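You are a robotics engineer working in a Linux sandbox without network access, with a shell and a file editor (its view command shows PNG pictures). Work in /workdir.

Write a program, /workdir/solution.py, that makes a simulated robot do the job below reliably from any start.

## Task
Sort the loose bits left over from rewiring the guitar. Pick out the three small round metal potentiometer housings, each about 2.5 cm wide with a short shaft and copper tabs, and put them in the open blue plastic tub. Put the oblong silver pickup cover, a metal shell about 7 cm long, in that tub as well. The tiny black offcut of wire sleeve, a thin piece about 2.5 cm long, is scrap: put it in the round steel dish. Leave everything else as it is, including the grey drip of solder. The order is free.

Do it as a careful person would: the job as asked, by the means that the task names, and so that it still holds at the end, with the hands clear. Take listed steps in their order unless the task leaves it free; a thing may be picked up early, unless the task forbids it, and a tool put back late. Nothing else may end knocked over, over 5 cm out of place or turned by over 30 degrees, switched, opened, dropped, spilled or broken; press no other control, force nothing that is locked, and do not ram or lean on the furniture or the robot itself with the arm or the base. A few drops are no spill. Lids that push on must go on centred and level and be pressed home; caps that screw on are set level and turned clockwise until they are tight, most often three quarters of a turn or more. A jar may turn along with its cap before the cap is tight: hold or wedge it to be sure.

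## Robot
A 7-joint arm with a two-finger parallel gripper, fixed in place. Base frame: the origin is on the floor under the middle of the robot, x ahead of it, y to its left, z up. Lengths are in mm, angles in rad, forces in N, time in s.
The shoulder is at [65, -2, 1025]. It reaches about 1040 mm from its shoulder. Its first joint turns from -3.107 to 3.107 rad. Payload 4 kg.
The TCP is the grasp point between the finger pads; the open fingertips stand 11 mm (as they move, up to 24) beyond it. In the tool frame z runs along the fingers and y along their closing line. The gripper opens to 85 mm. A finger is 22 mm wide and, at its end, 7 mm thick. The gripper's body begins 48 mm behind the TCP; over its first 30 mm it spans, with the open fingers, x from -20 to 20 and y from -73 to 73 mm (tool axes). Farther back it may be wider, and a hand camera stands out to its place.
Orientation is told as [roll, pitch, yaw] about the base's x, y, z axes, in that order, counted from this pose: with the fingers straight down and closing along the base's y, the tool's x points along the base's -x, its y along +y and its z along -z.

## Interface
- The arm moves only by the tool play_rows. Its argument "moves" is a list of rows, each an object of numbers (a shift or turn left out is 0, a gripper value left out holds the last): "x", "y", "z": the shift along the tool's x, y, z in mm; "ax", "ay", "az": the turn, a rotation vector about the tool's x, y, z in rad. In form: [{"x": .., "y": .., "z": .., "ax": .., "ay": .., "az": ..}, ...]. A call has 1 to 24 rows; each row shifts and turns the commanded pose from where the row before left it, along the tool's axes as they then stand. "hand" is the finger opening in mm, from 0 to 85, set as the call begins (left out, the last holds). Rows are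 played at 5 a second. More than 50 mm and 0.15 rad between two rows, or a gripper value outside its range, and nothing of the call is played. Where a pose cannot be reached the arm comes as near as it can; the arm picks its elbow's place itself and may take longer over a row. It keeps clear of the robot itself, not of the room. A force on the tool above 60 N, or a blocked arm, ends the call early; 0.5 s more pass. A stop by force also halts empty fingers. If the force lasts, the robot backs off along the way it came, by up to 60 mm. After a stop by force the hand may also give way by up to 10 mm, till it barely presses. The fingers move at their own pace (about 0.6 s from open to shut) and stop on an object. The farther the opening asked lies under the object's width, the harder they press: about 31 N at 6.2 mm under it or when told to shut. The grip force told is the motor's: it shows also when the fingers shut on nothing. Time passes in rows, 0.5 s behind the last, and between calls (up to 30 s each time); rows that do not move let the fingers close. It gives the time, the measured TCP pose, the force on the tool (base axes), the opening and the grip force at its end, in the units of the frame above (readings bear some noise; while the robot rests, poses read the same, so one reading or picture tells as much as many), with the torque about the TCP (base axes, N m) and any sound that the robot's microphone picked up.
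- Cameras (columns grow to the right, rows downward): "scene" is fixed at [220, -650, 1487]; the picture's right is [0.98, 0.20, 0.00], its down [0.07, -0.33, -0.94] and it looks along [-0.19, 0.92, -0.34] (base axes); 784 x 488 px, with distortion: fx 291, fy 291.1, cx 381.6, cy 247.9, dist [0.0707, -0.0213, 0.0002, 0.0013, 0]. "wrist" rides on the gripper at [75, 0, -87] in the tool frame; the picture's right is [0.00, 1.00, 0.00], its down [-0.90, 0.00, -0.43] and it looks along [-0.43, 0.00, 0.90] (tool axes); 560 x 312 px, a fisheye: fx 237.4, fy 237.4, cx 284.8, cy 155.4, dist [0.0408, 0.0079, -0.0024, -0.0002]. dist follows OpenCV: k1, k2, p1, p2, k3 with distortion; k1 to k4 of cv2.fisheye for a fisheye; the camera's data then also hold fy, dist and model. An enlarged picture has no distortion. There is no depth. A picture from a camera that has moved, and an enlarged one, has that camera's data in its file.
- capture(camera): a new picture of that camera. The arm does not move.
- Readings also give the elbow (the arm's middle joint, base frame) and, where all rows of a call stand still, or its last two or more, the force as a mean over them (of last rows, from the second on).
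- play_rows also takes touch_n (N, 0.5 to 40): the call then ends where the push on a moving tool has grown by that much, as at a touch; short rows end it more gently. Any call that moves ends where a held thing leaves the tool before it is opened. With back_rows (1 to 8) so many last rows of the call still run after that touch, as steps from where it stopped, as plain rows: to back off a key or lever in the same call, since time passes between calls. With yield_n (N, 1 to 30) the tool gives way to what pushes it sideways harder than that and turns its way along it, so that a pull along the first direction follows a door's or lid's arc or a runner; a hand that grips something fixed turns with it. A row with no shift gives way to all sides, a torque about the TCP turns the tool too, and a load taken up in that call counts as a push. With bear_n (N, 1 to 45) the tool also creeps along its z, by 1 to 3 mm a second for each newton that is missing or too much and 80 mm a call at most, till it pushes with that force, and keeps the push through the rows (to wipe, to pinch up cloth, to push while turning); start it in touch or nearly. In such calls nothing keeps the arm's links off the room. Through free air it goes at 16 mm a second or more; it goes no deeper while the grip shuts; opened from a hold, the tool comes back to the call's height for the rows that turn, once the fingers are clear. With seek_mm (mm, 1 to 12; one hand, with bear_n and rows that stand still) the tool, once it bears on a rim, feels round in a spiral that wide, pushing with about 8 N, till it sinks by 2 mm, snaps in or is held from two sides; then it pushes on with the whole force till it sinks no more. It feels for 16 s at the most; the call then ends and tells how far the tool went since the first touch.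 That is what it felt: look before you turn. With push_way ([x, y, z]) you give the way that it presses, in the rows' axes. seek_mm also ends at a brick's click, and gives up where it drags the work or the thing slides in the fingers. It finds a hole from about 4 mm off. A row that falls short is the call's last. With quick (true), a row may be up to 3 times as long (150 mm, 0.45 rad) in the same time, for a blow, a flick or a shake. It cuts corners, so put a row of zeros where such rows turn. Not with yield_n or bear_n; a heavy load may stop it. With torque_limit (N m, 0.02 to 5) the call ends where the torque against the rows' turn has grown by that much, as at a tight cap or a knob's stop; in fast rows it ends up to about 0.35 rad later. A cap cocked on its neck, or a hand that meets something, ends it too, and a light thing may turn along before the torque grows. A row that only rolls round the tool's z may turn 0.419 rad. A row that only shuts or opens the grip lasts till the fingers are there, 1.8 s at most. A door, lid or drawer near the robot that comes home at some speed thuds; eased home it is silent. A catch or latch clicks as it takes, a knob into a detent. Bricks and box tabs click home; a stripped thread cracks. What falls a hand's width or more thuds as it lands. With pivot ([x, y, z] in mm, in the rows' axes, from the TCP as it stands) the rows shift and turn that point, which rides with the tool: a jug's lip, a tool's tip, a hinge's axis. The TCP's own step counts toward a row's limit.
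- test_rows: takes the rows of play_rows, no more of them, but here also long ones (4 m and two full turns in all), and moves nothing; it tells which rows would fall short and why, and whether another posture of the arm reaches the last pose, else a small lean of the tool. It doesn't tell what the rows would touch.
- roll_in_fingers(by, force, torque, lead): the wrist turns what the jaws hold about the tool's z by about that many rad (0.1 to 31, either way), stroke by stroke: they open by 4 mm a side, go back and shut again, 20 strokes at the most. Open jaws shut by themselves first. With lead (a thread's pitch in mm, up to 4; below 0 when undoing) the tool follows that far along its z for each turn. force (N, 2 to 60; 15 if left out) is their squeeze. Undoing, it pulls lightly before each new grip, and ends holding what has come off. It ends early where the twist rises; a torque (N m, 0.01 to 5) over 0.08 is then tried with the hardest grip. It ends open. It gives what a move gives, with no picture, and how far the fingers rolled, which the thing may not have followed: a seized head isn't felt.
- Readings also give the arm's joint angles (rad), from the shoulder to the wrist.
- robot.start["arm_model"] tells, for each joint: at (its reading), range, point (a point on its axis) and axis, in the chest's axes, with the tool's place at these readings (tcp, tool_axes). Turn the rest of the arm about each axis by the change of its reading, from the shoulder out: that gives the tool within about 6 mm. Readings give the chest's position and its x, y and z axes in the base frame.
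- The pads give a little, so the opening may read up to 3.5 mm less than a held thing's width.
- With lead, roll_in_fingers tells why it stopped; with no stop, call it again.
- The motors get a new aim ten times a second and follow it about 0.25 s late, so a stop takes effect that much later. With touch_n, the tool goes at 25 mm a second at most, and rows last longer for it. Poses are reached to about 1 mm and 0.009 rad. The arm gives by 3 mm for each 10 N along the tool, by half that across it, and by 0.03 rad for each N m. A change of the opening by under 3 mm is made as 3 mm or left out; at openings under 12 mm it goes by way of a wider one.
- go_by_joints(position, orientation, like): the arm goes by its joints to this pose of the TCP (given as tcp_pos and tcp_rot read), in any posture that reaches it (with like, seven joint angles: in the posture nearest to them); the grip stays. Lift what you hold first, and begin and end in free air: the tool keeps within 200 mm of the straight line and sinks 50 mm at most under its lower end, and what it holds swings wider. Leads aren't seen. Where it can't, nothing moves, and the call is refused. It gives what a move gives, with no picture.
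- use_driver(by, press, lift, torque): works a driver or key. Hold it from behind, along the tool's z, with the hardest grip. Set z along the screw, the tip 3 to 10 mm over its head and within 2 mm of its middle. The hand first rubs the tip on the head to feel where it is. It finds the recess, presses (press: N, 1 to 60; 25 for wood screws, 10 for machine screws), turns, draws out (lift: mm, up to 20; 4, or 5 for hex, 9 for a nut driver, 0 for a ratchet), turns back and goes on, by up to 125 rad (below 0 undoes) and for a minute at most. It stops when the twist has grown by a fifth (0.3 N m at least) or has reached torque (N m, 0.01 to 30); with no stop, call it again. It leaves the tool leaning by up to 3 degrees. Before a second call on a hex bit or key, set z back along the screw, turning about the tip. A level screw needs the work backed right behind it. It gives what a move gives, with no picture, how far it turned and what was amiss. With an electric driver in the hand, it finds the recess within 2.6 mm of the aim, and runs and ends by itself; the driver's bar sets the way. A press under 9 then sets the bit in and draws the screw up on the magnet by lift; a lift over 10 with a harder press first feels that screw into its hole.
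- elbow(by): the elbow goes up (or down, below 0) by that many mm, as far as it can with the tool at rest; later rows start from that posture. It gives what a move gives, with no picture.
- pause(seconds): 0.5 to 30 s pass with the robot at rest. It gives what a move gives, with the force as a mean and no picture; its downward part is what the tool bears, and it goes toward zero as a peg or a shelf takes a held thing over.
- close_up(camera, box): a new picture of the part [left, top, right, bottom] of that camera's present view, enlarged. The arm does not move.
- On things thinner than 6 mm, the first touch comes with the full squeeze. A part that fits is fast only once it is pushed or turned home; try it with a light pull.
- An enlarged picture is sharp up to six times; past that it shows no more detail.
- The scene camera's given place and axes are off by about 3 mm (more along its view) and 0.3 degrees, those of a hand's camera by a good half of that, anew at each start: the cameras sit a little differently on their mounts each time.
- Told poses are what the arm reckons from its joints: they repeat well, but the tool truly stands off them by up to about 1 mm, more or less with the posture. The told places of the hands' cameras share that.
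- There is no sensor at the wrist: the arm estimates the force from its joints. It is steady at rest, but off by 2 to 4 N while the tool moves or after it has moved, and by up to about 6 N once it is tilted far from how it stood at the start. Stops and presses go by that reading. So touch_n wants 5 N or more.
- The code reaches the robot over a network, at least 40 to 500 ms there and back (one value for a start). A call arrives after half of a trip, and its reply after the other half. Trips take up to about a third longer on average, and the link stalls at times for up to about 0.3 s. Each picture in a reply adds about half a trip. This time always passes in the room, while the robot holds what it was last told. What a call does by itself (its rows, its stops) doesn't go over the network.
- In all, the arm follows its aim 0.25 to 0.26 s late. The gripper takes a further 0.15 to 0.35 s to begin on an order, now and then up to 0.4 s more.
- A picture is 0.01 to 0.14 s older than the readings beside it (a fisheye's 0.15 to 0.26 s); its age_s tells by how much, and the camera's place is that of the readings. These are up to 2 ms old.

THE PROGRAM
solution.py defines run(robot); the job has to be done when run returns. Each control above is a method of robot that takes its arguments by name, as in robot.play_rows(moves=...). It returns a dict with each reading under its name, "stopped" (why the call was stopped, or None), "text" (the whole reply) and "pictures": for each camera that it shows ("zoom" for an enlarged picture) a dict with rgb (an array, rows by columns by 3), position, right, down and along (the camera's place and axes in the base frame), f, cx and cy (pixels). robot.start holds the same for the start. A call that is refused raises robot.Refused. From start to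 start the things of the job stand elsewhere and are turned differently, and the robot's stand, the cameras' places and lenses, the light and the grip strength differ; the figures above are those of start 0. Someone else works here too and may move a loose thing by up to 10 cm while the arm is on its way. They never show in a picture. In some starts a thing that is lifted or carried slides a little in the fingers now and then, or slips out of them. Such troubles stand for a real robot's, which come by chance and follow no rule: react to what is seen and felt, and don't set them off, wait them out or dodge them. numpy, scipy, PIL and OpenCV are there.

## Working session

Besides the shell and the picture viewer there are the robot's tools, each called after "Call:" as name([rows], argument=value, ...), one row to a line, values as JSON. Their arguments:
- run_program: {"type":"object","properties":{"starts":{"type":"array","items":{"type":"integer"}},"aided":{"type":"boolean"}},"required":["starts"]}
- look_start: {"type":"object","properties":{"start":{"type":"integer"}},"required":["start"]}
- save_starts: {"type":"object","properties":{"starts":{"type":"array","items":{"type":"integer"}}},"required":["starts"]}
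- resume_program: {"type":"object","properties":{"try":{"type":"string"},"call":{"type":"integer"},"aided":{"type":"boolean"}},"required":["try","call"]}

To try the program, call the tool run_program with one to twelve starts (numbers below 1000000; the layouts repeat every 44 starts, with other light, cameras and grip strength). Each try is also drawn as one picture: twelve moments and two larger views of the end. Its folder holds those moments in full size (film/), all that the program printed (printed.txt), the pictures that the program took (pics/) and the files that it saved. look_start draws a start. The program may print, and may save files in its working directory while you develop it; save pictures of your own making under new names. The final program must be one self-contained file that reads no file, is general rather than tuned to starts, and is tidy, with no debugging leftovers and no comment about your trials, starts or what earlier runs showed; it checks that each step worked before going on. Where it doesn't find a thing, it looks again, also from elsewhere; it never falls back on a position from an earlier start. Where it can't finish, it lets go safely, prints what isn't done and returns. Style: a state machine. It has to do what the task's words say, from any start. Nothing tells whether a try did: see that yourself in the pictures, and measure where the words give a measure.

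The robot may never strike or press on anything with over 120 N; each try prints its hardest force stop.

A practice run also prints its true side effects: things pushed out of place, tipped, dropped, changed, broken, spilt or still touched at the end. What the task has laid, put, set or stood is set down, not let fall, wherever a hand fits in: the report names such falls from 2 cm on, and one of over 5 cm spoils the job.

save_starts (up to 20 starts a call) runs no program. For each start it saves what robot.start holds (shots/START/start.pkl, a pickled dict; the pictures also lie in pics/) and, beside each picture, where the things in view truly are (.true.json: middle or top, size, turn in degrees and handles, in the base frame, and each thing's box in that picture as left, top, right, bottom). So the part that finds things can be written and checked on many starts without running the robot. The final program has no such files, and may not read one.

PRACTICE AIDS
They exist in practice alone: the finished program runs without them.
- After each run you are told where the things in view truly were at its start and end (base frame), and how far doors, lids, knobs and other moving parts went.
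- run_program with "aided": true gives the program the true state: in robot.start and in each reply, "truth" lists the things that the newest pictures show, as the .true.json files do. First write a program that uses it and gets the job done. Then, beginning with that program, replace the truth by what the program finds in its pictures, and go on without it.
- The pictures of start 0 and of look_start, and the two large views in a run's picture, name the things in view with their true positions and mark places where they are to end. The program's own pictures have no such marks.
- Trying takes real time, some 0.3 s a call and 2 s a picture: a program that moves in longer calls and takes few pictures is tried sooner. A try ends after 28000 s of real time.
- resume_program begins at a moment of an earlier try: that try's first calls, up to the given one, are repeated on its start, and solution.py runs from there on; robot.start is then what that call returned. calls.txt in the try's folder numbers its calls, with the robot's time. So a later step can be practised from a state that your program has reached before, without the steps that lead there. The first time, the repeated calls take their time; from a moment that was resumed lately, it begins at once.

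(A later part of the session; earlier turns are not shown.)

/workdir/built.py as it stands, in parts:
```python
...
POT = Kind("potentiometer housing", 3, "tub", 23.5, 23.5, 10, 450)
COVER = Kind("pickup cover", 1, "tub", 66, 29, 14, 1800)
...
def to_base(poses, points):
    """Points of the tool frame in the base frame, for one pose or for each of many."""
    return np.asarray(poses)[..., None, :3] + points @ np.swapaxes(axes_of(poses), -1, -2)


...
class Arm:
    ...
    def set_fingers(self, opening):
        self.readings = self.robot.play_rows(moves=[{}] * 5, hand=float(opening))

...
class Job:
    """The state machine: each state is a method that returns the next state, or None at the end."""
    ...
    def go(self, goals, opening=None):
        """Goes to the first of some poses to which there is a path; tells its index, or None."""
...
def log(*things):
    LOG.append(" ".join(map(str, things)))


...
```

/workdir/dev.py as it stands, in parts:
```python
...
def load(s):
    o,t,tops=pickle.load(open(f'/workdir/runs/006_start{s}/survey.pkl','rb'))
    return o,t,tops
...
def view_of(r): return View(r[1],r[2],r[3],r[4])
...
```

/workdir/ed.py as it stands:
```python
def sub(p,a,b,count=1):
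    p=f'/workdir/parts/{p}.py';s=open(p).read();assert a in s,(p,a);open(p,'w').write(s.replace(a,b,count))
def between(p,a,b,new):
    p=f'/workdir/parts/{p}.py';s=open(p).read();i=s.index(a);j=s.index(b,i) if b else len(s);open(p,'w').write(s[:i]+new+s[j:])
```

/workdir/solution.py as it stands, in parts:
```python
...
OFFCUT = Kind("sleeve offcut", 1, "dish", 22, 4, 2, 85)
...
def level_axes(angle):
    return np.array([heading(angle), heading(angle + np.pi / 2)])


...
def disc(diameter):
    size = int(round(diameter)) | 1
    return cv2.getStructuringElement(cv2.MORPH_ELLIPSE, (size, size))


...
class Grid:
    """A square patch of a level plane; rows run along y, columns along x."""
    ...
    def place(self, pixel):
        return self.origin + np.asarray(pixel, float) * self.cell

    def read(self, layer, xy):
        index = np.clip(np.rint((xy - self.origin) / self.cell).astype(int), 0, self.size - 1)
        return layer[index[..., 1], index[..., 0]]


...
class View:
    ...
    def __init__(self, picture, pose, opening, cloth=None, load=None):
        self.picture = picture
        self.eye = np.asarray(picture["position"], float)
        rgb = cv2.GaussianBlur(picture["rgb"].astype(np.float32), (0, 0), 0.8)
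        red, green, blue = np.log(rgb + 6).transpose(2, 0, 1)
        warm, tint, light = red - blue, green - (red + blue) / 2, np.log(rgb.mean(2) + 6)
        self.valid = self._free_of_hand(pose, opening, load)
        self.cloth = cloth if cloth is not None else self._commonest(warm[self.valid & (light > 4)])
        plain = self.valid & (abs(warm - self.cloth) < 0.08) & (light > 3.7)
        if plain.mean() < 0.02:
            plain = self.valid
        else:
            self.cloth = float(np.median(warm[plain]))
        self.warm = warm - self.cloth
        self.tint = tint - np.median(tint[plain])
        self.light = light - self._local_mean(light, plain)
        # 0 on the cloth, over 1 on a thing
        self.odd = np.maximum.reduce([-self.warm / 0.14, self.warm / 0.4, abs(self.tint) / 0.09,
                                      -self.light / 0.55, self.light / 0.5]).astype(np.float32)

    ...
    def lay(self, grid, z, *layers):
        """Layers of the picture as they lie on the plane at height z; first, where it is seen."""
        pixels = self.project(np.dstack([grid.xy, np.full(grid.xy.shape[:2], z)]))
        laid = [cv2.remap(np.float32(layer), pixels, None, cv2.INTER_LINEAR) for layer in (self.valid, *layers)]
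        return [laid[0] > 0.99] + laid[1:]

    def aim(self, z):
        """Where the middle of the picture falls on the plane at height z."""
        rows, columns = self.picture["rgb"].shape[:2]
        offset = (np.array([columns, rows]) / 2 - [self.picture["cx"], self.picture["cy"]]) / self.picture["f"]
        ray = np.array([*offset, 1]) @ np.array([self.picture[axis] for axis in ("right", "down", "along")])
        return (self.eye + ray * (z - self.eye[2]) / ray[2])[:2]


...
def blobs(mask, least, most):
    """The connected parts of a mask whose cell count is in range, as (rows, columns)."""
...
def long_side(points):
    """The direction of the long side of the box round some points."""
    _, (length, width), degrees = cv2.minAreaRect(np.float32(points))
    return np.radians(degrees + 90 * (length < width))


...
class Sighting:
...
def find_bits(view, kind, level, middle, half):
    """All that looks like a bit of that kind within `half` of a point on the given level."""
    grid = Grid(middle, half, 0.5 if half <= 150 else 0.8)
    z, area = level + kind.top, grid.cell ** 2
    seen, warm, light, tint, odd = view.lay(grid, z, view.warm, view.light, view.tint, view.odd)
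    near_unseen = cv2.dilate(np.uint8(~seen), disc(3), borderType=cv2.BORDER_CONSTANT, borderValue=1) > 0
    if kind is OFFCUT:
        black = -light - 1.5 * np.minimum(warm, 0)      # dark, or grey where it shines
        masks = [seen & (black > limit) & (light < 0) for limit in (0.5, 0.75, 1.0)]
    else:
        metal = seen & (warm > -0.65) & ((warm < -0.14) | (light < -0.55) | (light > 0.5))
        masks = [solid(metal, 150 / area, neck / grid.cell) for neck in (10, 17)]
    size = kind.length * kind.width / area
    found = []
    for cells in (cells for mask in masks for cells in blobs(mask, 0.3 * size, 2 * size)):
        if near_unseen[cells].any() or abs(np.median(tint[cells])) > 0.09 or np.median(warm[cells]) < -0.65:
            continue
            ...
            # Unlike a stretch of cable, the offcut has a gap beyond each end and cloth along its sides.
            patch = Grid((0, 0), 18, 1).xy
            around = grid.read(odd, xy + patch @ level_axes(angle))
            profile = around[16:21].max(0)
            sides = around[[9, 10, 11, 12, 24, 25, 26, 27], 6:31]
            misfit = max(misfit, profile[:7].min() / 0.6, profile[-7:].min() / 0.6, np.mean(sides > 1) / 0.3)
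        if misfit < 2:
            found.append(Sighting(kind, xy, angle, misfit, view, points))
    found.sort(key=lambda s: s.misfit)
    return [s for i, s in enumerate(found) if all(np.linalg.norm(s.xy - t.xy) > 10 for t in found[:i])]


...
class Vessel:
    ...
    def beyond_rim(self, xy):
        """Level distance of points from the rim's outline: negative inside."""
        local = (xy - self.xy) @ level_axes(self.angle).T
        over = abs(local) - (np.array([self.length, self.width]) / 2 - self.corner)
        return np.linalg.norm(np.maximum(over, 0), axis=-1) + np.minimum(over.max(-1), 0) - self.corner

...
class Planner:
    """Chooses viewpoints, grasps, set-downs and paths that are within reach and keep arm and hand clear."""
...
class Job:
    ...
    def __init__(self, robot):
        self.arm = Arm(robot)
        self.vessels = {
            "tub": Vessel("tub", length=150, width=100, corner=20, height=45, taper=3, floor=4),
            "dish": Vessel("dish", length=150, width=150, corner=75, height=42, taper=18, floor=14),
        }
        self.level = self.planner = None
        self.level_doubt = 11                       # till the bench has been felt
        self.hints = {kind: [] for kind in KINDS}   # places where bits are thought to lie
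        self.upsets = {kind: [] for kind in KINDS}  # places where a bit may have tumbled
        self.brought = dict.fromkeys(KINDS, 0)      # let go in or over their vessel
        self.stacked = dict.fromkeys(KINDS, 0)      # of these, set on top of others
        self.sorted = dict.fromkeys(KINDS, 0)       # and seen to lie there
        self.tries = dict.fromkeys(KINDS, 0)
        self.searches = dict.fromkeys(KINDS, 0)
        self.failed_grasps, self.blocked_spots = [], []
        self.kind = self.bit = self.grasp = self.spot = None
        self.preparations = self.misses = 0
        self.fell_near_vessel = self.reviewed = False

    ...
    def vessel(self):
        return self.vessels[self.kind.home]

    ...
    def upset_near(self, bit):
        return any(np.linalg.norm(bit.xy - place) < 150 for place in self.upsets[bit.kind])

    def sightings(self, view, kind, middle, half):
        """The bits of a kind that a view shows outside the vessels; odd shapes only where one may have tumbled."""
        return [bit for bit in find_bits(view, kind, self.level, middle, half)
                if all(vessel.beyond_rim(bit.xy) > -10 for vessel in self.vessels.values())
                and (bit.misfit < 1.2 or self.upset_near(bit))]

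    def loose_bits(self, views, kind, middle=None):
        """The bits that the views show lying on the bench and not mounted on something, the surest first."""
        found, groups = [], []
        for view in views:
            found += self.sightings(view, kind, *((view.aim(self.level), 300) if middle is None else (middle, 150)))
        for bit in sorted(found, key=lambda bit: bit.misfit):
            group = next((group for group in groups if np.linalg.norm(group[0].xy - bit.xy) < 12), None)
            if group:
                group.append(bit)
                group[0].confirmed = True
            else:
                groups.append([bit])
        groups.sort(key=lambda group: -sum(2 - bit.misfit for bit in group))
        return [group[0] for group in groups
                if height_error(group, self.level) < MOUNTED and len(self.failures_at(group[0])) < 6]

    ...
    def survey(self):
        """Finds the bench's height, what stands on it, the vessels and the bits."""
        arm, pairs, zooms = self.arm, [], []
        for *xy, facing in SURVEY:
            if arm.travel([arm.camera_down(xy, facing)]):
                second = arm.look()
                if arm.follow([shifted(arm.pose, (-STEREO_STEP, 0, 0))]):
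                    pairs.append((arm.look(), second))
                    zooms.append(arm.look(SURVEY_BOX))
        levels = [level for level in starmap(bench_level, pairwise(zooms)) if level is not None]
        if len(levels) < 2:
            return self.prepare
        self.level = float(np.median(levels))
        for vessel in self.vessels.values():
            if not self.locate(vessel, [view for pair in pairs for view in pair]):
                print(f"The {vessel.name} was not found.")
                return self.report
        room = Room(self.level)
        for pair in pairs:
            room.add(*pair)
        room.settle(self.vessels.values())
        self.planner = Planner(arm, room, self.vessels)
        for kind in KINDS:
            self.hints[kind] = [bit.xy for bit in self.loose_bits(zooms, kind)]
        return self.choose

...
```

View /workdir/m1.png

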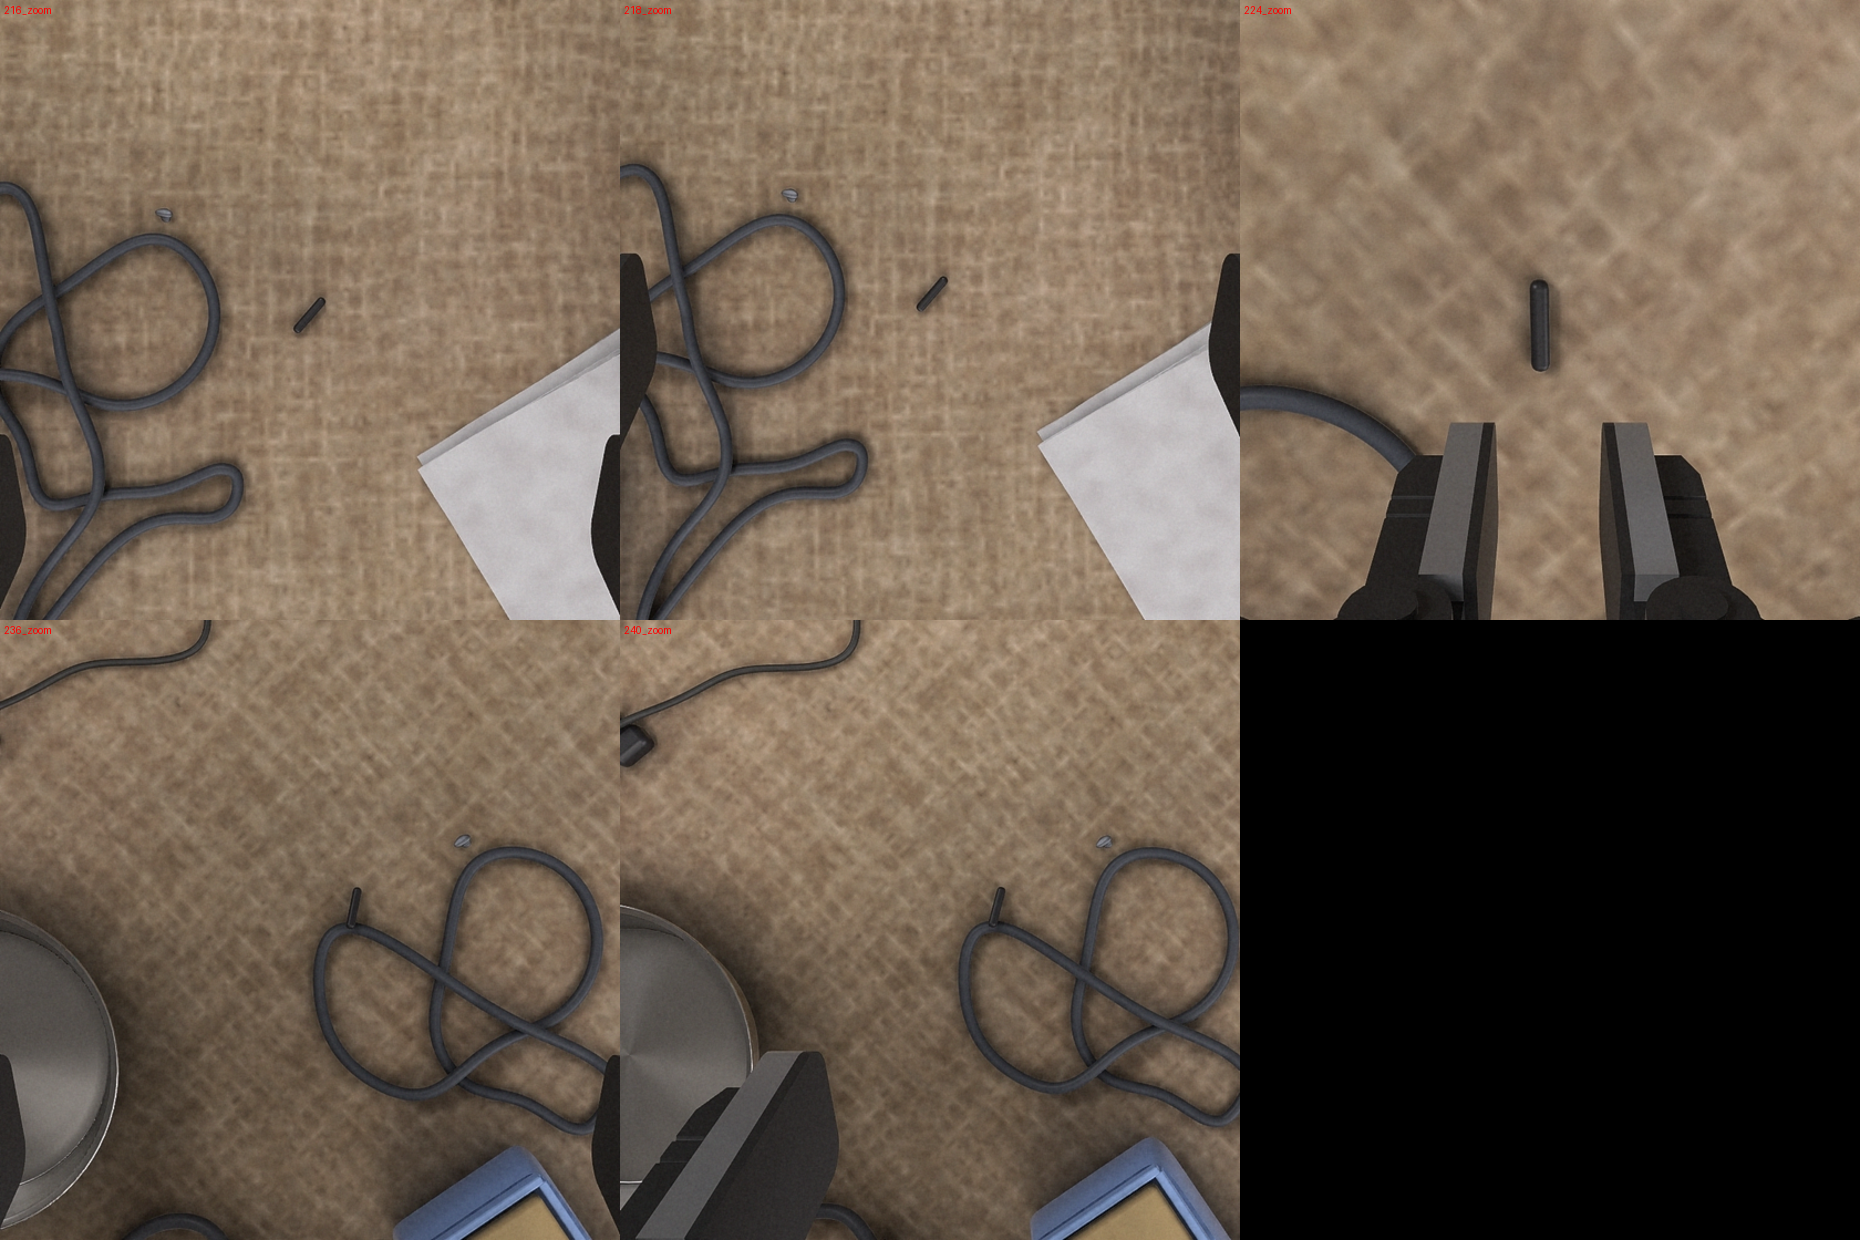

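```bash
cd /workdir && cp solution.py v029.py && cat > e6.py <<'EOF'
from ed import *
sub('20_view', '''        # 0 on the cloth, over 1 on a thing
''', '''        self.black = -self.light - 1.5 * np.minimum(self.warm, 0)      # dark, or grey where it shines
        # 0 on the cloth, over 1 on a thing
''')
sub('30_find', '''    seen, warm, light, tint, odd = view.lay(grid, z, view.warm, view.light, view.tint, view.odd)
''', '''    seen, warm, light, tint, odd, black = view.lay(grid, z, view.warm, view.light, view.tint, view.odd, view.black)
''')
sub('30_find', '''        black = -light - 1.5 * np.minimum(warm, 0)      # dark, or grey where it shines
''', '')
sub('30_find', '''    found.sort(key=lambda s: s.misfit)
    return [s for i, s in enumerate(found) if all(np.linalg.norm(s.xy - t.xy) > 10 for t in found[:i])]
''', '''    return distinct(found)


def distinct(sightings):
    """The best of the sightings at each place."""
    found = sorted(sightings, key=lambda s: s.misfit)
    return [s for i, s in enumerate(found) if all(np.linalg.norm(s.xy - t.xy) > 10 for t in found[:i])]


class FirstSight:
    """How black each spot of the bench was when it was first looked over."""

    def __init__(self, views, level):
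        self.z = level + OFFCUT.top
        self.grid = Grid(np.mean([view.aim(level) for view in views], 0), 480, 1)
        black = np.max([np.where(*view.lay(self.grid, self.z, view.black), -9) for view in views], 0)
        self.black = cv2.dilate(np.where(black > -9, black, 9).astype(np.float32), disc(3))

    def new_offcuts(self, view, middle, half):
        """Thin black streaks that were not there: this tells an offcut from a cord that it has come to lie against."""
        grid = Grid(middle, half, 0.5)
        seen, black, light = view.lay(grid, self.z, view.black, view.light)
        near_unseen = cv2.dilate(np.uint8(~seen), disc(3), borderType=cv2.BORDER_CONSTANT, borderValue=1) > 0
        new = seen & (black > np.maximum(self.grid.read(self.black, grid.xy) + 0.4, 0.8))
        new = cv2.morphologyEx(np.uint8(new), cv2.MORPH_OPEN, disc(3))
        for cells in blobs(new, 0.25 * OFFCUT.area / grid.cell ** 2, 2 * OFFCUT.area / grid.cell ** 2):
            points = grid.xy[cells]
            angle = long_side(points)
            length, width = np.ptp(points @ level_axes(angle).T, axis=0)
            if (max(0.45 * OFFCUT.length, 2 * width) < length < 1.2 * OFFCUT.length and width < 1.7 * OFFCUT.width
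                    and np.median(light[cells]) < -0.3 and not near_unseen[cells].any()):
                yield Sighting(OFFCUT, points.mean(0), angle, 1.0, view, points)
''')
between('60_job', '''        return [bit for bit in find_bits(view, kind, self.level, middle, half)''', '''
    def loose_bits''', '''        found = find_bits(view, kind, self.level, middle, half)
        if kind is OFFCUT:
            found = distinct([*found, *self.first_sight.new_offcuts(view, middle, half)])
        return [bit for bit in found if all(vessel.beyond_rim(bit.xy) > -10 for vessel in self.vessels.values())
                and (bit.misfit < 1.2 or self.upset_near(bit))]
''')
sub('60_job', "self.level = self.planner = None", "self.level = self.planner = self.first_sight = None")
sub('60_job', '''        self.planner = Planner(arm, room, self.vessels)
''', '''        self.planner = Planner(arm, room, self.vessels)
        self.first_sight = FirstSight(zooms, self.level)
''')
EOF
python3 e6.py && python3 -c "import dev" && cat > t16.py <<'EOF'
from dev import *
import sys,time
# false alarms of new_offcuts over recorded runs: every zoom view after the survey
for d in sorted(glob.glob('runs/027_*')+glob.glob('runs/017_*')+glob.glob('runs/016_*')+glob.glob('runs/014_*')):
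    try: R=pickle.load(open(d+'/records.pkl','rb'))
    except Exception: continue
    zs=[view_of(r) for r in R if r[0]=='survey' and r[1].get('model')!='fisheye']
    fs=FirstSight(zs,760.); out=[]; n=0
    for i,r in enumerate(R):
        if r[0] in('inspect','approach','search') and r[1].get('model')!='fisheye':
            v=view_of(r); n+=1
            for s in fs.new_offcuts(v,v.aim(760),150 if r[0]!='approach' else 70): out.append((i,r[0][:3],s.xy.round().astype(int).tolist(),len(s.outline)//4))
    print(d[5:],n,out)
EOF
python3 t16.py
```

```text
014_start10 18 [(19, 'ins', [773, 372], 42), (20, 'app', [812, 214], 43), (23, 'app', [812, 214], 44), (29, 'ins', [478, 174], 33), (36, 'ins', [660, 452], 41)]
014_start11 15 [(25, 'ins', [527, 145], 27), (41, 'ins', [585, 251], 32), (47, 'ins', [589, 433], 35), (47, 'ins', [756, 496], 97)]
014_start14 15 [(25, 'ins', [750, 184], 42), (32, 'ins', [524, -13], 63), (32, 'ins', [519, 146], 42), (32, 'ins', [750, 183], 48), (33, 'ins', [749, 183], 48), (39, 'ins', [751, 184], 43), (39, 'ins', [585, 374], 21), (40, 'ins', [750, 183], 50), (46, 'ins', [750, 183], 43), (47, 'ins', [750, 184], 42)]
014_start20 18 [(19, 'ins', [568, 217], 28), (29, 'ins', [563, 107], 26), (42, 'ins', [780, 400], 28), (43, 'ins', [911, 367], 34)]
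014_start21 15 [(18, 'ins', [559, 135], 26)]
014_start22 18 []
014_start25 25 [(18, 'ins', [557, 374], 41), (19, 'ins', [598, 189], 42), (19, 'ins', [557, 374], 42), (34, 'ins', [435, 435], 24), (35, 'ins', [365, 236], 70), (53, 'sea', [682, 531], 25), (54, 'sea', [355, 622], 49), (55, 'sea', [352, 598], 69), (58, 'app', [720, 211], 39)]
014_start26 15 [(33, 'ins', [364, 246], 24), (40, 'ins', [784, 395], 71), (41, 'ins', [784, 406], 87)]
014_start27 15 [(19, 'ins', [527, 237], 35), (26, 'ins', [851, 424], 25), (26, 'ins', [811, 429], 45), (46, 'ins', [527, 236], 29), (47, 'ins', [524, 122], 36), (47, 'ins', [527, 236], 29)]
014_start7 15 [(32, 'ins', [759, 448], 54), (32, 'ins', [662, 456], 31)]
016_start30 18 []
016_start31 18 [(27, 'ins', [529, 194], 37), (46, 'ins', [583, 382], 35), (57, 'ins', [784, 399], 74)]
016_start33 21 [(18, 'ins', [620, 205], 37), (26, 'ins', [727, 447], 32), (27, 'ins', [830, 439], 23), (27, 'ins', [728, 458], 51), (36, 'ins', [822, 477], 33), (43, 'ins', [373, 208], 22), (44, 'ins', [373, 209], 28), (44, 'ins', [367, 226], 22), (56, 'ins', [852, 287], 56), (57, 'ins', [851, 286], 51), (58, 'app', [851, 286], 54), (59, 'ins', [791, 327], 81), (60, 'ins', [792, 327], 83), (61, 'app', [792, 327], 88)]
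016_start70 15 [(18, 'ins', [639, 120], 23), (26, 'ins', [358, 249], 34), (35, 'ins', [784, 395], 45), (36, 'ins', [927, 364], 68), (45, 'ins', [573, 162], 37), (45, 'ins', [567, 225], 36)]
017_start190757 24 []
017_start239211 15 []
017_start240118 18 [(26, 'ins', [552, 378], 24), (32, 'ins', [554, 377], 29), (49, 'ins', [799, 187], 73), (50, 'ins', [798, 188], 78), (51, 'app', [799, 187], 74)]
017_start2659 18 [(44, 'app', [640, 228], 60)]
017_start302072 18 [(18, 'ins', [749, 272], 50), (18, 'ins', [561, 372], 51), (19, 'ins', [562, 372], 59), (25, 'ins', [606, 177], 33), (32, 'ins', [563, 371], 65), (42, 'ins', [471, 155], 33), (42, 'ins', [522, 206], 42), (49, 'ins', [727, 397], 75), (50, 'ins', [727, 411], 75)]
017_start310730 15 [(46, 'ins', [531, 138], 21)]
017_start417188 18 [(19, 'ins', [780, 358], 27), (44, 'app', [751, 227], 67)]
017_start641436 15 []
017_start7757 18 []
027_start1001 21 [(26, 'ins', [730, 456], 45), (32, 'ins', [804, 430], 34), (39, 'ins', [547, 201], 24), (39, 'ins', [376, 207], 25), (39, 'ins', [481, 220], 21), (39, 'ins', [540, 239], 21), (40, 'ins', [376, 208], 21), (53, 'ins', [716, 240], 82), (54, 'ins', [716, 240], 83), (55, 'app', [716, 240], 85)]
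027_start168532 15 [(46, 'ins', [849, 382], 39)]
027_start261982 18 [(26, 'ins', [757, 415], 40), (33, 'ins', [440, 385], 28)]
027_start286845 15 []
027_start295336 15 [(32, 'ins', [533, 183], 23)]
027_start552611 15 []
027_start704897 15 []
027_start777545 15 [(18, 'ins', [787, 215], 49), (25, 'ins', [613, 184], 31), (25, 'ins', [787, 215], 55)]
027_start830401 15 [(25, 'ins', [761, 500], 67), (27, 'app', [722, 362], 21), (32, 'ins', [867, 300], 32), (33, 'ins', [731, 457], 40), (39, 'ins', [524, 212], 35), (48, 'ins', [825, 428], 23)]
```

```bash
cd /workdir && python3 - <<'EOF'
from ed import *
sub('30_find', "astype(np.float32), disc(3))", "astype(np.float32), disc(5))")
sub('30_find', "blobs(new, 0.25 * OFFCUT.area", "blobs(new, 0.3 * OFFCUT.area")
sub('60_job', """        if kind is OFFCUT:
            found = distinct([*found, *self.first_sight.new_offcuts(view, middle, half)])
""", """        if kind is OFFCUT:
            found = distinct(found + list(filter(self.upset_near, self.first_sight.new_offcuts(view, middle, half))))
""")
EOF
cat > fakedrop.txt <<'EOF'


DROPS = [5]
plain_carry, plain_init = Job.carry, Job.__init__


def init(self, robot):
    plain_init(self, robot)
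    self.rng = np.random.default_rng(int(abs(robot.start["tcp_pos"][0]) * 10))
    self.tries[POT] = self.tries[COVER] = 99
    self.tries[OFFCUT] = -10


def carry(self):
    arm = self.arm
    if arm.load and DROPS[0] > 0 and not arm.lost_load:
        DROPS[0] -= 1
        fs, d = self.first_sight, self.vessels["dish"].xy
        rel = fs.grid.xy - d
        cand = fs.grid.xy[(fs.black > 1) & (fs.black < 8) & (rel[..., 0] > 150) & (rel[..., 0] < 270) & (rel[..., 1] > -200) & (rel[..., 1] < -70)]
        xy = cand[self.rng.integers(len(cand))] + self.rng.normal(0, 2, 2)
        pose = arm.pose.copy()
        pose[:2] += xy - to_base(pose, arm.load.points).mean(0)[:2]
        pose[2] = self.level + 75
        self.go([pose])
        arm.set_fingers(20)
        arm.set_fingers(0)
        log("DROP", xy.round())
        return self.recover
    return plain_carry(self)


Job.carry, Job.__init__ = carry, init
EOF
python3 -c "import dev"; cat built.py fakedrop.txt > solution.py; python3 t16.py | cut -c1-260 | grep -v '\[\]$'
```

```text
014_start11 15 [(47, 'ins', [848, 422], 41), (47, 'ins', [756, 494], 61)]
014_start14 15 [(34, 'app', [633, 65], 30), (40, 'ins', [750, 183], 30)]
014_start21 15 [(32, 'ins', [856, 420], 32)]
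014_start25 25 [(54, 'sea', [355, 562], 62), (54, 'sea', [355, 622], 45), (55, 'sea', [352, 599], 58)]
014_start26 15 [(40, 'ins', [783, 396], 54), (41, 'ins', [784, 406], 75), (48, 'ins', [882, 381], 56)]
014_start27 15 [(26, 'ins', [811, 429], 26)]
016_start30 18 [(22, 'ins', [823, 477], 65), (38, 'ins', [777, 446], 49)]
016_start31 18 [(48, 'ins', [762, 448], 46), (57, 'ins', [782, 400], 34)]
016_start33 21 [(35, 'ins', [849, 427], 54), (35, 'ins', [758, 500], 74), (56, 'ins', [851, 286], 44), (57, 'ins', [851, 285], 44), (58, 'app', [851, 285], 46), (59, 'ins', [791, 327], 81), (60, 'ins', [792, 327], 83), (61, 'app', [792, 327], 88)]
016_start70 15 [(36, 'ins', [926, 364], 40)]
017_start239211 15 [(18, 'ins', [783, 445], 47), (25, 'ins', [795, 461], 32)]
017_start240118 18 [(49, 'ins', [798, 187], 68), (50, 'ins', [798, 187], 73), (51, 'app', [799, 186], 70)]
017_start2659 18 [(44, 'app', [640, 228], 60)]
017_start302072 18 [(18, 'ins', [558, 372], 27), (19, 'ins', [605, 177], 30), (19, 'ins', [558, 372], 31), (32, 'ins', [590, 193], 40), (32, 'ins', [562, 371], 51), (33, 'ins', [563, 371], 55), (49, 'ins', [726, 400], 39), (50, 'ins', [726, 412], 57)]
017_start417188 18 [(44, 'app', [751, 227], 67)]
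027_start1001 21 [(32, 'ins', [759, 498], 63), (33, 'ins', [816, 423], 86), (53, 'ins', [716, 240], 81), (54, 'ins', [716, 240], 82), (55, 'app', [716, 240], 85)]
027_start261982 18 [(44, 'ins', [622, 246], 69)]
027_start830401 15 [(25, 'ins', [762, 501], 27)]
```

Call:
run_program(starts=[36,3,10,14,20,25], aided=true)

```text
start 36: the program ran to its end; ended at 249 s after 174 calls; force stops 0; side effects: sleeve offcut was let fall 4 cm into its place; picture: runs/030_start36/film.png
truly, at the start (base frame, mm): spare pot middle [632.0, 278.0, 770.0], turned -76.0 degrees; parts tub middle [330.0, 570.0, 782.0], turned -90.0 degrees; spare pot middle [455.0, 320.0, 770.0], turned 67.0 degrees; spare pot middle [565.0, 272.0, 770.0], turned 100.0 degrees; pickup cover middle [741.0, 232.0, 767.0], turned -78.0 degrees; steel parts dish middle [350.0, 300.0, 781.0], turned 180.0 degrees; angled jack plug middle [443.0, 426.0, 766.0], turned 85.0 degrees; fourth string tuning peg middle [286.0, 721.0, 810.0], turned to 0.0 degrees (shut 0.0, open 360.0); fifth string tuning peg middle [326.0, 721.0, 808.0], turned to 0.0 degrees (shut 0.0, open 360.0); sixth string tuning peg middle [366.0, 722.0, 807.0], turned to 0.0 degrees (shut 0.0, open 360.0); small pick bag middle [503.0, 528.0, 769.0], turned 175.0 degrees; extension socket middle [368.0, 115.0, 783.0], turned -10.0 degrees; guitar lead middle [547.0, 533.0, 764.0]
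truly, at the end (base frame, mm): spare pot middle [632.0, 278.0, 770.0], turned -76.0 degrees; parts tub middle [330.0, 570.0, 782.0], turned -90.0 degrees; spare pot middle [455.0, 320.0, 770.0], turned 67.0 degrees; spare pot middle [565.0, 272.0, 770.0], turned 100.0 degrees; pickup cover middle [741.0, 232.0, 767.0], turned -78.0 degrees; steel parts dish middle [350.0, 300.0, 781.0], turned 180.0 degrees; dry tip sponge middle [464.0, 62.0, 811.0], turned 169.0 degrees; soldering iron middle [447.0, -28.0, 835.0], turned -11.0 degrees; extension socket middle [368.0, 115.0, 783.0], turned -10.0 degrees; soldering iron plug middle [360.0, 71.0, 783.0], turned -10.0 degrees; soldering stand middle [449.0, -14.0, 804.0], turned 169.0 degrees; soldering iron cord middle [497.0, -2.0, 767.0]; marker pen cap middle [284.0, -31.0, 767.0], turned -172.0 degrees; marker pen middle [290.0, -77.0, 766.0], turned -172.0 degrees; drill chuck middle [768.0, 367.0, 958.0], turned to 0.0 degrees (shut 0.0, open 360.0); angled jack plug middle [443.0, 426.0, 766.0], turned 85.0 degrees
truly, parts that move: fourth string tuning peg turns from 0 (shut) to 360 (open) degrees: 0 at the start, 0 to 0 on the way, 0 at the end; fifth string tuning peg turns from 0 (shut) to 360 (open) degrees: 0 at the start, 0 to 0 on the way, 0 at the end; sixth string tuning peg turns from 0 (shut) to 360 (open) degrees: 0 at the start, 0 to 0 on the way, 0 at the end; drill chuck turns from 0 (shut) to 360 (open) degrees: 0 at the start, 0 to 0 on the way, 0 at the end; drill clutch ring turns from 0 (shut) to 180 (open) degrees: 0 at the start, 0 to 0 on the way, 0 at the end; drill trigger slides from 0 (shut) to 7 (open) mm: -0 at the start, -0 to -0 on the way, -0 at the end; drill battery release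 latch turns from 0 (shut) to 12 (open) degrees: -0 at the start, -0 to -0 on the way, -0 at the end; drill direction switch slides from -4 (shut) to 4 (open) mm: -4 at the start, -4 to -4 on the way, -4 at the end
Not done: 1 of 1 pickup cover(s) not seen in the tub.
Not done: 3 of 3 potentiometer housing(s) not seen in the tub.
Not done: 1 of 1 sleeve offcut(s) not seen in the dish.

start 3: the program ran to its end; ended at 435 s after 258 calls; force stops 0; side effects: sleeve offcut was let fall 5 cm into its place; picture: runs/030_start3/film.png
truly, at the start (base frame, mm): spare pot middle [530.0, 360.0, 770.0], turned 180.0 degrees; parts tub middle [330.0, 620.0, 782.0], turned -90.0 degrees; spare pot middle [545.0, 295.0, 770.0], turned 39.0 degrees; spare pot middle [699.0, 250.0, 770.0], turned -24.0 degrees; pickup cover middle [779.0, 255.0, 767.0], turned -101.0 degrees; steel parts dish middle [350.0, 350.0, 781.0], turned 180.0 degrees; angled jack plug middle [443.0, 476.0, 766.0], turned 85.0 degrees; extension socket middle [367.0, 165.0, 783.0], turned -8.0 degrees; soldering iron plug middle [360.0, 120.0, 783.0], turned -8.0 degrees; fourth string tuning peg middle [287.0, 771.0, 810.0], turned to 0.0 degrees (shut 0.0, open 360.0); extension lead middle [190.0, 352.0, 1494.0]; small pick bag middle [503.0, 578.0, 769.0], turned 175.0 degrees
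truly, at the end (base frame, mm): spare pot middle [530.0, 360.0, 770.0], turned 180.0 degrees; parts tub middle [330.0, 620.0, 782.0], turned -90.0 degrees; spare pot middle [545.0, 296.0, 770.0], turned 39.0 degrees; spare pot middle [699.0, 250.0, 770.0], turned -24.0 degrees; pickup cover middle [779.0, 255.0, 767.0], turned -101.0 degrees; sleeve offcut middle [547.0, 260.0, 762.0], turned 105.0 degrees; steel parts dish middle [350.0, 350.0, 781.0], turned 180.0 degrees; soldering iron middle [447.0, 22.0, 835.0], turned -11.0 degrees; dry tip sponge middle [464.0, 111.0, 811.0], turned 169.0 degrees; soldering stand middle [449.0, 36.0, 804.0], turned 169.0 degrees; soldering iron plug middle [360.0, 120.0, 783.0], turned -9.0 degrees; extension socket middle [367.0, 165.0, 783.0], turned -9.0 degrees; soldering iron cord middle [497.0, 49.0, 768.0]; marker pen cap middle [284.0, 19.0, 767.0], turned -172.0 degrees; marker pen middle [290.0, -27.0, 766.0], turned -172.0 degrees; wiring jig middle [640.0, -160.0, 777.0], turned 180.0 degrees
truly, parts that move: fourth string tuning peg turns from 0 (shut) to 360 (open) degrees: 0 at the start, 0 to 0 on the way, 0 at the end; drill chuck turns from 0 (shut) to 360 (open) degrees: 0 at the start, 0 to 0 on the way, 0 at the end; soldering iron switch slides from 0 (shut) to 8 (open) mm: 0 at the start, 0 to 0 on the way, 0 at the end; drill clutch ring turns from 0 (shut) to 180 (open) degrees: 0 at the start, 0 to 0 on the way, 0 at the end; drill trigger slides from 0 (shut) to 7 (open) mm: -0 at the start, -0 to -0 on the way, -0 at the end; drill battery release latch turns from 0 (shut) to 12 (open) degrees: -0 at the start, -0 to -0 on the way, -0 at the end; drill direction switch slides from -4 (shut)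 to 4 (open) mm: -4 at the start, -4 to -4 on the way, -4 at the end; sixth string tuning peg turns from 0 (shut) to 360 (open) degrees: 0 at the start, 0 to 0 on the way, 0 at the end
Not done: 1 of 1 pickup cover(s) not seen in the tub.
Not done: 3 of 3 potentiometer housing(s) not seen in the tub.
Not done: 1 of 1 sleeve offcut(s) not seen in the dish.

start 10: the program ran to its end; ended at 402 s after 254 calls; force stops 0; side effects: sleeve offcut was let fall 4 cm into its place; picture: runs/030_start10/film.png
truly, at the start (base frame, mm): spare pot middle [666.0, 310.0, 770.0], turned -132.0 degrees; parts tub middle [330.0, 570.0, 782.0], turned -90.0 degrees; spare pot middle [681.0, 256.0, 770.0], turned 108.0 degrees; spare pot middle [590.0, 250.0, 770.0], turned -10.0 degrees; pickup cover middle [757.0, 242.0, 767.0], turned -57.0 degrees; sleeve offcut middle [810.0, 209.0, 762.0], turned -100.0 degrees; steel parts dish middle [350.0, 300.0, 781.0], turned 180.0 degrees; angled jack plug middle [443.0, 426.0, 766.0], turned 85.0 degrees; extension socket middle [368.0, 115.0, 783.0], turned -10.0 degrees; soldering iron plug middle [360.0, 70.0, 783.0], turned -10.0 degrees; dry tip sponge middle [464.0, 61.0, 811.0], turned 169.0 degrees; small pick bag middle [503.0, 528.0, 769.0], turned 175.0 degrees; guitar lead middle [547.0, 533.0, 764.0]; soldering iron middle [447.0, -28.0, 835.0], turned -11.0 degrees; soldering stand middle [449.0, -14.0, 804.0], turned 169.0 degrees; marker pen cap middle [284.0, -31.0, 767.0], turned -172.0 degrees
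truly, at the end (base frame, mm): spare pot middle [666.0, 310.0, 770.0], turned -132.0 degrees; parts tub middle [330.0, 570.0, 782.0], turned -90.0 degrees; spare pot middle [681.0, 256.0, 770.0], turned 108.0 degrees; spare pot middle [590.0, 250.0, 770.0], turned -10.0 degrees; pickup cover middle [757.0, 242.0, 767.0], turned -57.0 degrees; sleeve offcut middle [575.0, 123.0, 765.0], turned -96.0 degrees; steel parts dish middle [350.0, 300.0, 781.0], turned 180.0 degrees; dry tip sponge middle [464.0, 61.0, 811.0], turned 169.0 degrees; soldering iron middle [447.0, -28.0, 835.0], turned -11.0 degrees; extension socket middle [368.0, 115.0, 783.0], turned -10.0 degrees; soldering iron plug middle [360.0, 70.0, 783.0], turned -10.0 degrees; soldering stand middle [449.0, -14.0, 804.0], turned 169.0 degrees; soldering iron cord middle [497.0, -2.0, 767.0]; marker pen cap middle [284.0, -31.0, 767.0], turned -172.0 degrees; marker pen middle [290.0, -77.0, 766.0], turned -172.0 degrees; drill chuck middle [768.0, 367.0, 958.0], turned to 0.0 degrees (shut 0.0, open 360.0)
truly, parts that move: drill chuck turns from 0 (shut) to 360 (open) degrees: 0 at the start, 0 to 0 on the way, 0 at the end; soldering iron switch slides from 0 (shut) to 8 (open) mm: 0 at the start, 0 to 0 on the way, 0 at the end; drill clutch ring turns from 0 (shut) to 180 (open) degrees: 0 at the start, 0 to 0 on the way, 0 at the end; drill trigger slides from 0 (shut) to 7 (open) mm: -0 at the start, -0 to -0 on the way, -0 at the end; drill battery release latch turns from 0 (shut) to 12 (open) degrees: -0 at the start, -0 to -0 on the way, -0 at the end; sixth string tuning peg turns from 0 (shut) to 360 (open) degrees: 0 at the start, 0 to 0 on the way, 0 at the end; drill direction switch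 slides from -4 (shut) to 4 (open) mm: -4 at the start, -4 to -4 on the way, -4 at the end; amplifier power switch turns from -22 (shut) to 22 (open) degrees: -22 at the start, -22 to -22 on the way, -22 at the end
Not done: 1 of 1 pickup cover(s) not seen in the tub.
Not done: 3 of 3 potentiometer housing(s) not seen in the tub.
Not done: 1 of 1 sleeve offcut(s) not seen in the dish.

start 14: the program ran to its end; ended at 663 s after 458 calls; force stops 0; side effects: sleeve offcut was let fall 4 cm into its place; picture: runs/030_start14/film.png
truly, at the start (base frame, mm): spare pot middle [659.0, 123.0, 770.0], turned 54.0 degrees; parts tub middle [330.0, 570.0, 782.0], turned -90.0 degrees; spare pot middle [641.0, 288.0, 770.0], turned 72.0 degrees; spare pot middle [699.0, 260.0, 770.0], turned -101.0 degrees; pickup cover middle [782.0, 245.0, 767.0], turned -67.0 degrees; steel parts dish middle [350.0, 300.0, 781.0], turned 180.0 degrees; soldering iron switch middle [442.0, -53.0, 846.0], slid to 0.0 (shut 0.0, open 8.0); dry tip sponge middle [464.0, 61.0, 811.0], turned 169.0 degrees; soldering iron middle [447.0, -28.0, 835.0], turned -11.0 degrees; soldering stand middle [449.0, -14.0, 804.0], turned 169.0 degrees; soldering iron plug middle [360.0, 70.0, 783.0], turned -10.0 degrees; extension socket middle [368.0, 115.0, 783.0], turned -10.0 degrees; soldering iron cord middle [497.0, -2.0, 767.0]; marker pen cap middle [284.0, -31.0, 767.0], turned -172.0 degrees; marker pen middle [290.0, -77.0, 766.0], turned -172.0 degrees
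truly, at the end (base frame, mm): spare pot middle [659.0, 123.0, 770.0], turned 54.0 degrees; parts tub middle [330.0, 570.0, 782.0], turned -90.0 degrees; spare pot middle [641.0, 288.0, 770.0], turned 72.0 degrees; spare pot middle [570.0, 179.0, 774.0], turned -84.0 degrees; pickup cover middle [782.0, 245.0, 767.0], turned -67.0 degrees; sleeve offcut middle [569.0, 129.0, 762.0], turned 19.0 degrees; steel parts dish middle [350.0, 300.0, 781.0], turned 180.0 degrees; dry tip sponge middle [457.0, 50.0, 811.0], turned 169.0 degrees; soldering iron switch middle [436.0, -62.0, 846.0], slid to -0.0 (shut 0.0, open 8.0); soldering iron middle [440.0, -37.0, 835.0], turned -9.0 degrees; extension socket middle [368.0, 115.0, 783.0], turned -10.0 degrees; soldering iron plug middle [360.0, 70.0, 783.0], turned -10.0 degrees; soldering stand middle [443.0, -26.0, 804.0], turned 169.0 degrees; soldering iron cord middle [497.0, -4.0, 767.0]; marker pen cap middle [284.0, -31.0, 767.0], turned -172.0 degrees; marker pen middle [290.0, -77.0, 766.0], turned -172.0 degrees
truly, parts that move: soldering iron switch slides from 0 (shut) to 8 (open) mm: 0 at the start, 0 to 0 on the way, -0 at the end; drill chuck turns from 0 (shut) to 360 (open) degrees: 0 at the start, 0 to 0 on the way, 0 at the end; drill clutch ring turns from 0 (shut) to 180 (open) degrees: 0 at the start, 0 to 0 on the way, 0 at the end; drill trigger slides from 0 (shut) to 7 (open) mm: -0 at the start, -0 to -0 on the way, -0 at the end; drill battery release latch turns from 0 (shut) to 12 (open) degrees: -0 at the start, -0 to -0 on the way, -0 at the end; sixth string tuning peg turns from 0 (shut) to 360 (open) degrees: 0 at the start, 0 to 0 on the way, 0 at the end; drill direction switch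 slides from -4 (shut) to 4 (open) mm: -4 at the start, -4 to -4 on the way, -4 at the end; amplifier volume knob turns from 0 (shut) to 270 (open) degrees: 0 at the start, 0 to 0 on the way, 0 at the end
Not done: 1 of 1 pickup cover(s) not seen in the tub.
Not done: 3 of 3 potentiometer housing(s) not seen in the tub.
Not done: 1 of 1 sleeve offcut(s) not seen in the dish.

start 20: the program ran to its end; ended at 227 s after 151 calls; force stops 0; side effects: sleeve offcut was let fall 4 cm into its place; picture: runs/030_start20/film.png
truly, at the start (base frame, mm): spare pot middle [804.0, 278.0, 770.0], turned -49.0 degrees; parts tub middle [380.0, 570.0, 782.0], turned -90.0 degrees; spare pot middle [690.0, 304.0, 770.0], turned 111.0 degrees; spare pot middle [708.0, 165.0, 770.0], turned -12.0 degrees; pickup cover middle [617.0, 282.0, 767.0], turned 33.0 degrees; steel parts dish middle [400.0, 300.0, 781.0], turned 180.0 degrees; angled jack plug middle [493.0, 426.0, 766.0], turned 85.0 degrees; extension socket middle [418.0, 115.0, 783.0], turned -10.0 degrees; small pick bag middle [553.0, 528.0, 769.0], turned 175.0 degrees; soldering iron plug middle [410.0, 70.0, 783.0], turned -10.0 degrees; fourth string tuning peg middle [337.0, 721.0, 810.0], turned to 0.0 degrees (shut 0.0, open 360.0); fifth string tuning peg middle [377.0, 721.0, 808.0], turned to 0.0 degrees (shut 0.0, open 360.0); sixth string tuning peg middle [417.0, 721.0, 807.0], turned to 0.0 degrees (shut 0.0, open 360.0); guitar lead middle [597.0, 533.0, 764.0]; dry tip sponge middle [514.0, 61.0, 811.0], turned 169.0 degrees
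truly, at the end (base frame, mm): spare pot middle [804.0, 278.0, 770.0], turned -49.0 degrees; parts tub middle [380.0, 570.0, 782.0], turned -90.0 degrees; spare pot middle [690.0, 304.0, 770.0], turned 111.0 degrees; spare pot middle [708.0, 165.0, 770.0], turned -12.0 degrees; pickup cover middle [617.0, 282.0, 767.0], turned 33.0 degrees; steel parts dish middle [400.0, 300.0, 781.0], turned 180.0 degrees; dry tip sponge middle [514.0, 61.0, 811.0], turned 169.0 degrees; soldering iron middle [497.0, -28.0, 835.0], turned -11.0 degrees; extension socket middle [418.0, 115.0, 783.0], turned -10.0 degrees; soldering iron plug middle [410.0, 70.0, 783.0], turned -10.0 degrees; soldering stand middle [499.0, -14.0, 804.0], turned 169.0 degrees; soldering iron cord middle [547.0, -2.0, 767.0]; marker pen cap middle [334.0, -31.0, 767.0], turned -172.0 degrees; marker pen middle [340.0, -77.0, 766.0], turned -172.0 degrees; angled jack plug middle [493.0, 426.0, 766.0], turned 85.0 degrees
truly, parts that move: fourth string tuning peg turns from 0 (shut) to 360 (open) degrees: 0 at the start, 0 to 0 on the way, 0 at the end; fifth string tuning peg turns from 0 (shut) to 360 (open) degrees: 0 at the start, 0 to 0 on the way, 0 at the end; sixth string tuning peg turns from 0 (shut) to 360 (open) degrees: 0 at the start, 0 to 0 on the way, 0 at the end; drill chuck turns from 0 (shut) to 360 (open) degrees: 0 at the start, 0 to 0 on the way, 0 at the end; soldering iron switch slides from 0 (shut) to 8 (open) mm: 0 at the start, 0 to 0 on the way, 0 at the end; drill clutch ring turns from 0 (shut) to 180 (open) degrees: 0 at the start, 0 to 0 on the way, 0 at the end; drill trigger slides from 0 (shut) to 7 (open) mm: -0 at the start, -0 to -0 on the way, -0 at the end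; drill battery release latch turns from 0 (shut) to 12 (open) degrees: -0 at the start, -0 to -0 on the way, -0 at the end
Not done: 1 of 1 pickup cover(s) not seen in the tub.
Not done: 3 of 3 potentiometer housing(s) not seen in the tub.
Not done: 1 of 1 sleeve offcut(s) not seen in the dish.

start 25: the program ran to its end; ended at 410 s after 260 calls; force stops 0; side effects: sleeve offcut was let fall 5 cm into its place; picture: runs/030_start25/film.png
truly, at the start (base frame, mm): spare pot middle [716.0, 290.0, 770.0], turned 10.0 degrees; parts tub middle [330.0, 570.0, 782.0], turned -90.0 degrees; spare pot middle [726.0, 218.0, 770.0], turned -22.0 degrees; spare pot middle [475.0, 313.0, 770.0], turned -178.0 degrees; pickup cover middle [646.0, 275.0, 767.0], turned 146.0 degrees; sleeve offcut middle [502.0, 274.0, 762.0], turned -176.0 degrees; steel parts dish middle [350.0, 300.0, 781.0], turned 180.0 degrees; soldering iron switch middle [442.0, -53.0, 846.0], slid to 0.0 (shut 0.0, open 8.0); soldering iron middle [447.0, -28.0, 835.0], turned -11.0 degrees; soldering stand middle [449.0, -14.0, 804.0], turned 169.0 degrees; dry tip sponge middle [464.0, 61.0, 811.0], turned 169.0 degrees; soldering iron cord middle [497.0, -2.0, 767.0]; soldering iron plug middle [360.0, 70.0, 783.0], turned -10.0 degrees; extension socket middle [368.0, 115.0, 783.0], turned -10.0 degrees; marker pen middle [290.0, -77.0, 766.0], turned -172.0 degrees; marker pen cap middle [284.0, -31.0, 767.0], turned -172.0 degrees
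truly, at the end (base frame, mm): spare pot middle [716.0, 290.0, 770.0], turned 10.0 degrees; parts tub middle [330.0, 570.0, 782.0], turned -90.0 degrees; spare pot middle [726.0, 218.0, 770.0], turned -22.0 degrees; spare pot middle [475.0, 313.0, 770.0], turned -178.0 degrees; pickup cover middle [646.0, 275.0, 767.0], turned 146.0 degrees; steel parts dish middle [350.0, 300.0, 781.0], turned 180.0 degrees; dry tip sponge middle [464.0, 61.0, 811.0], turned 169.0 degrees; soldering iron middle [447.0, -28.0, 835.0], turned -11.0 degrees; extension socket middle [368.0, 115.0, 783.0], turned -10.0 degrees; soldering iron plug middle [360.0, 70.0, 783.0], turned -10.0 degrees; soldering stand middle [449.0, -14.0, 804.0], turned 169.0 degrees; soldering iron cord middle [499.0, -3.0, 767.0]; marker pen cap middle [284.0, -31.0, 767.0], turned -172.0 degrees; marker pen middle [290.0, -77.0, 766.0], turned -172.0 degrees; drill chuck middle [768.0, 367.0, 958.0], turned to 0.0 degrees (shut 0.0, open 360.0); angled jack plug middle [443.0, 426.0, 766.0], turned 85.0 degrees
truly, parts that move: soldering iron switch slides from 0 (shut) to 8 (open) mm: 0 at the start, 0 to 0 on the way, 0 at the end; drill chuck turns from 0 (shut) to 360 (open) degrees: 0 at the start, 0 to 0 on the way, 0 at the end; drill clutch ring turns from 0 (shut) to 180 (open) degrees: 0 at the start, 0 to 0 on the way, 0 at the end; drill trigger slides from 0 (shut) to 7 (open) mm: -0 at the start, -0 to -0 on the way, -0 at the end; drill battery release latch turns from 0 (shut) to 12 (open) degrees: -0 at the start, -0 to -0 on the way, -0 at the end; tuner power key slides from 0 (shut) to 2 (open) mm: -0 at the start, -0 to -0 on the way, -0 at the end; drill direction switch slides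 from -4 (shut) to 4 (open) mm: -4 at the start, -4 to -4 on the way, -4 at the end; sixth string tuning peg turns from 0 (shut) to 360 (open) degrees: 0 at the start, 0 to 0 on the way, 0 at the end
Not done: 1 of 1 pickup cover(s) not seen in the tub.
Not done: 3 of 3 potentiometer housing(s) not seen in the tub.
Not done: 1 of 1 sleeve offcut(s) not seen in the dish.
```

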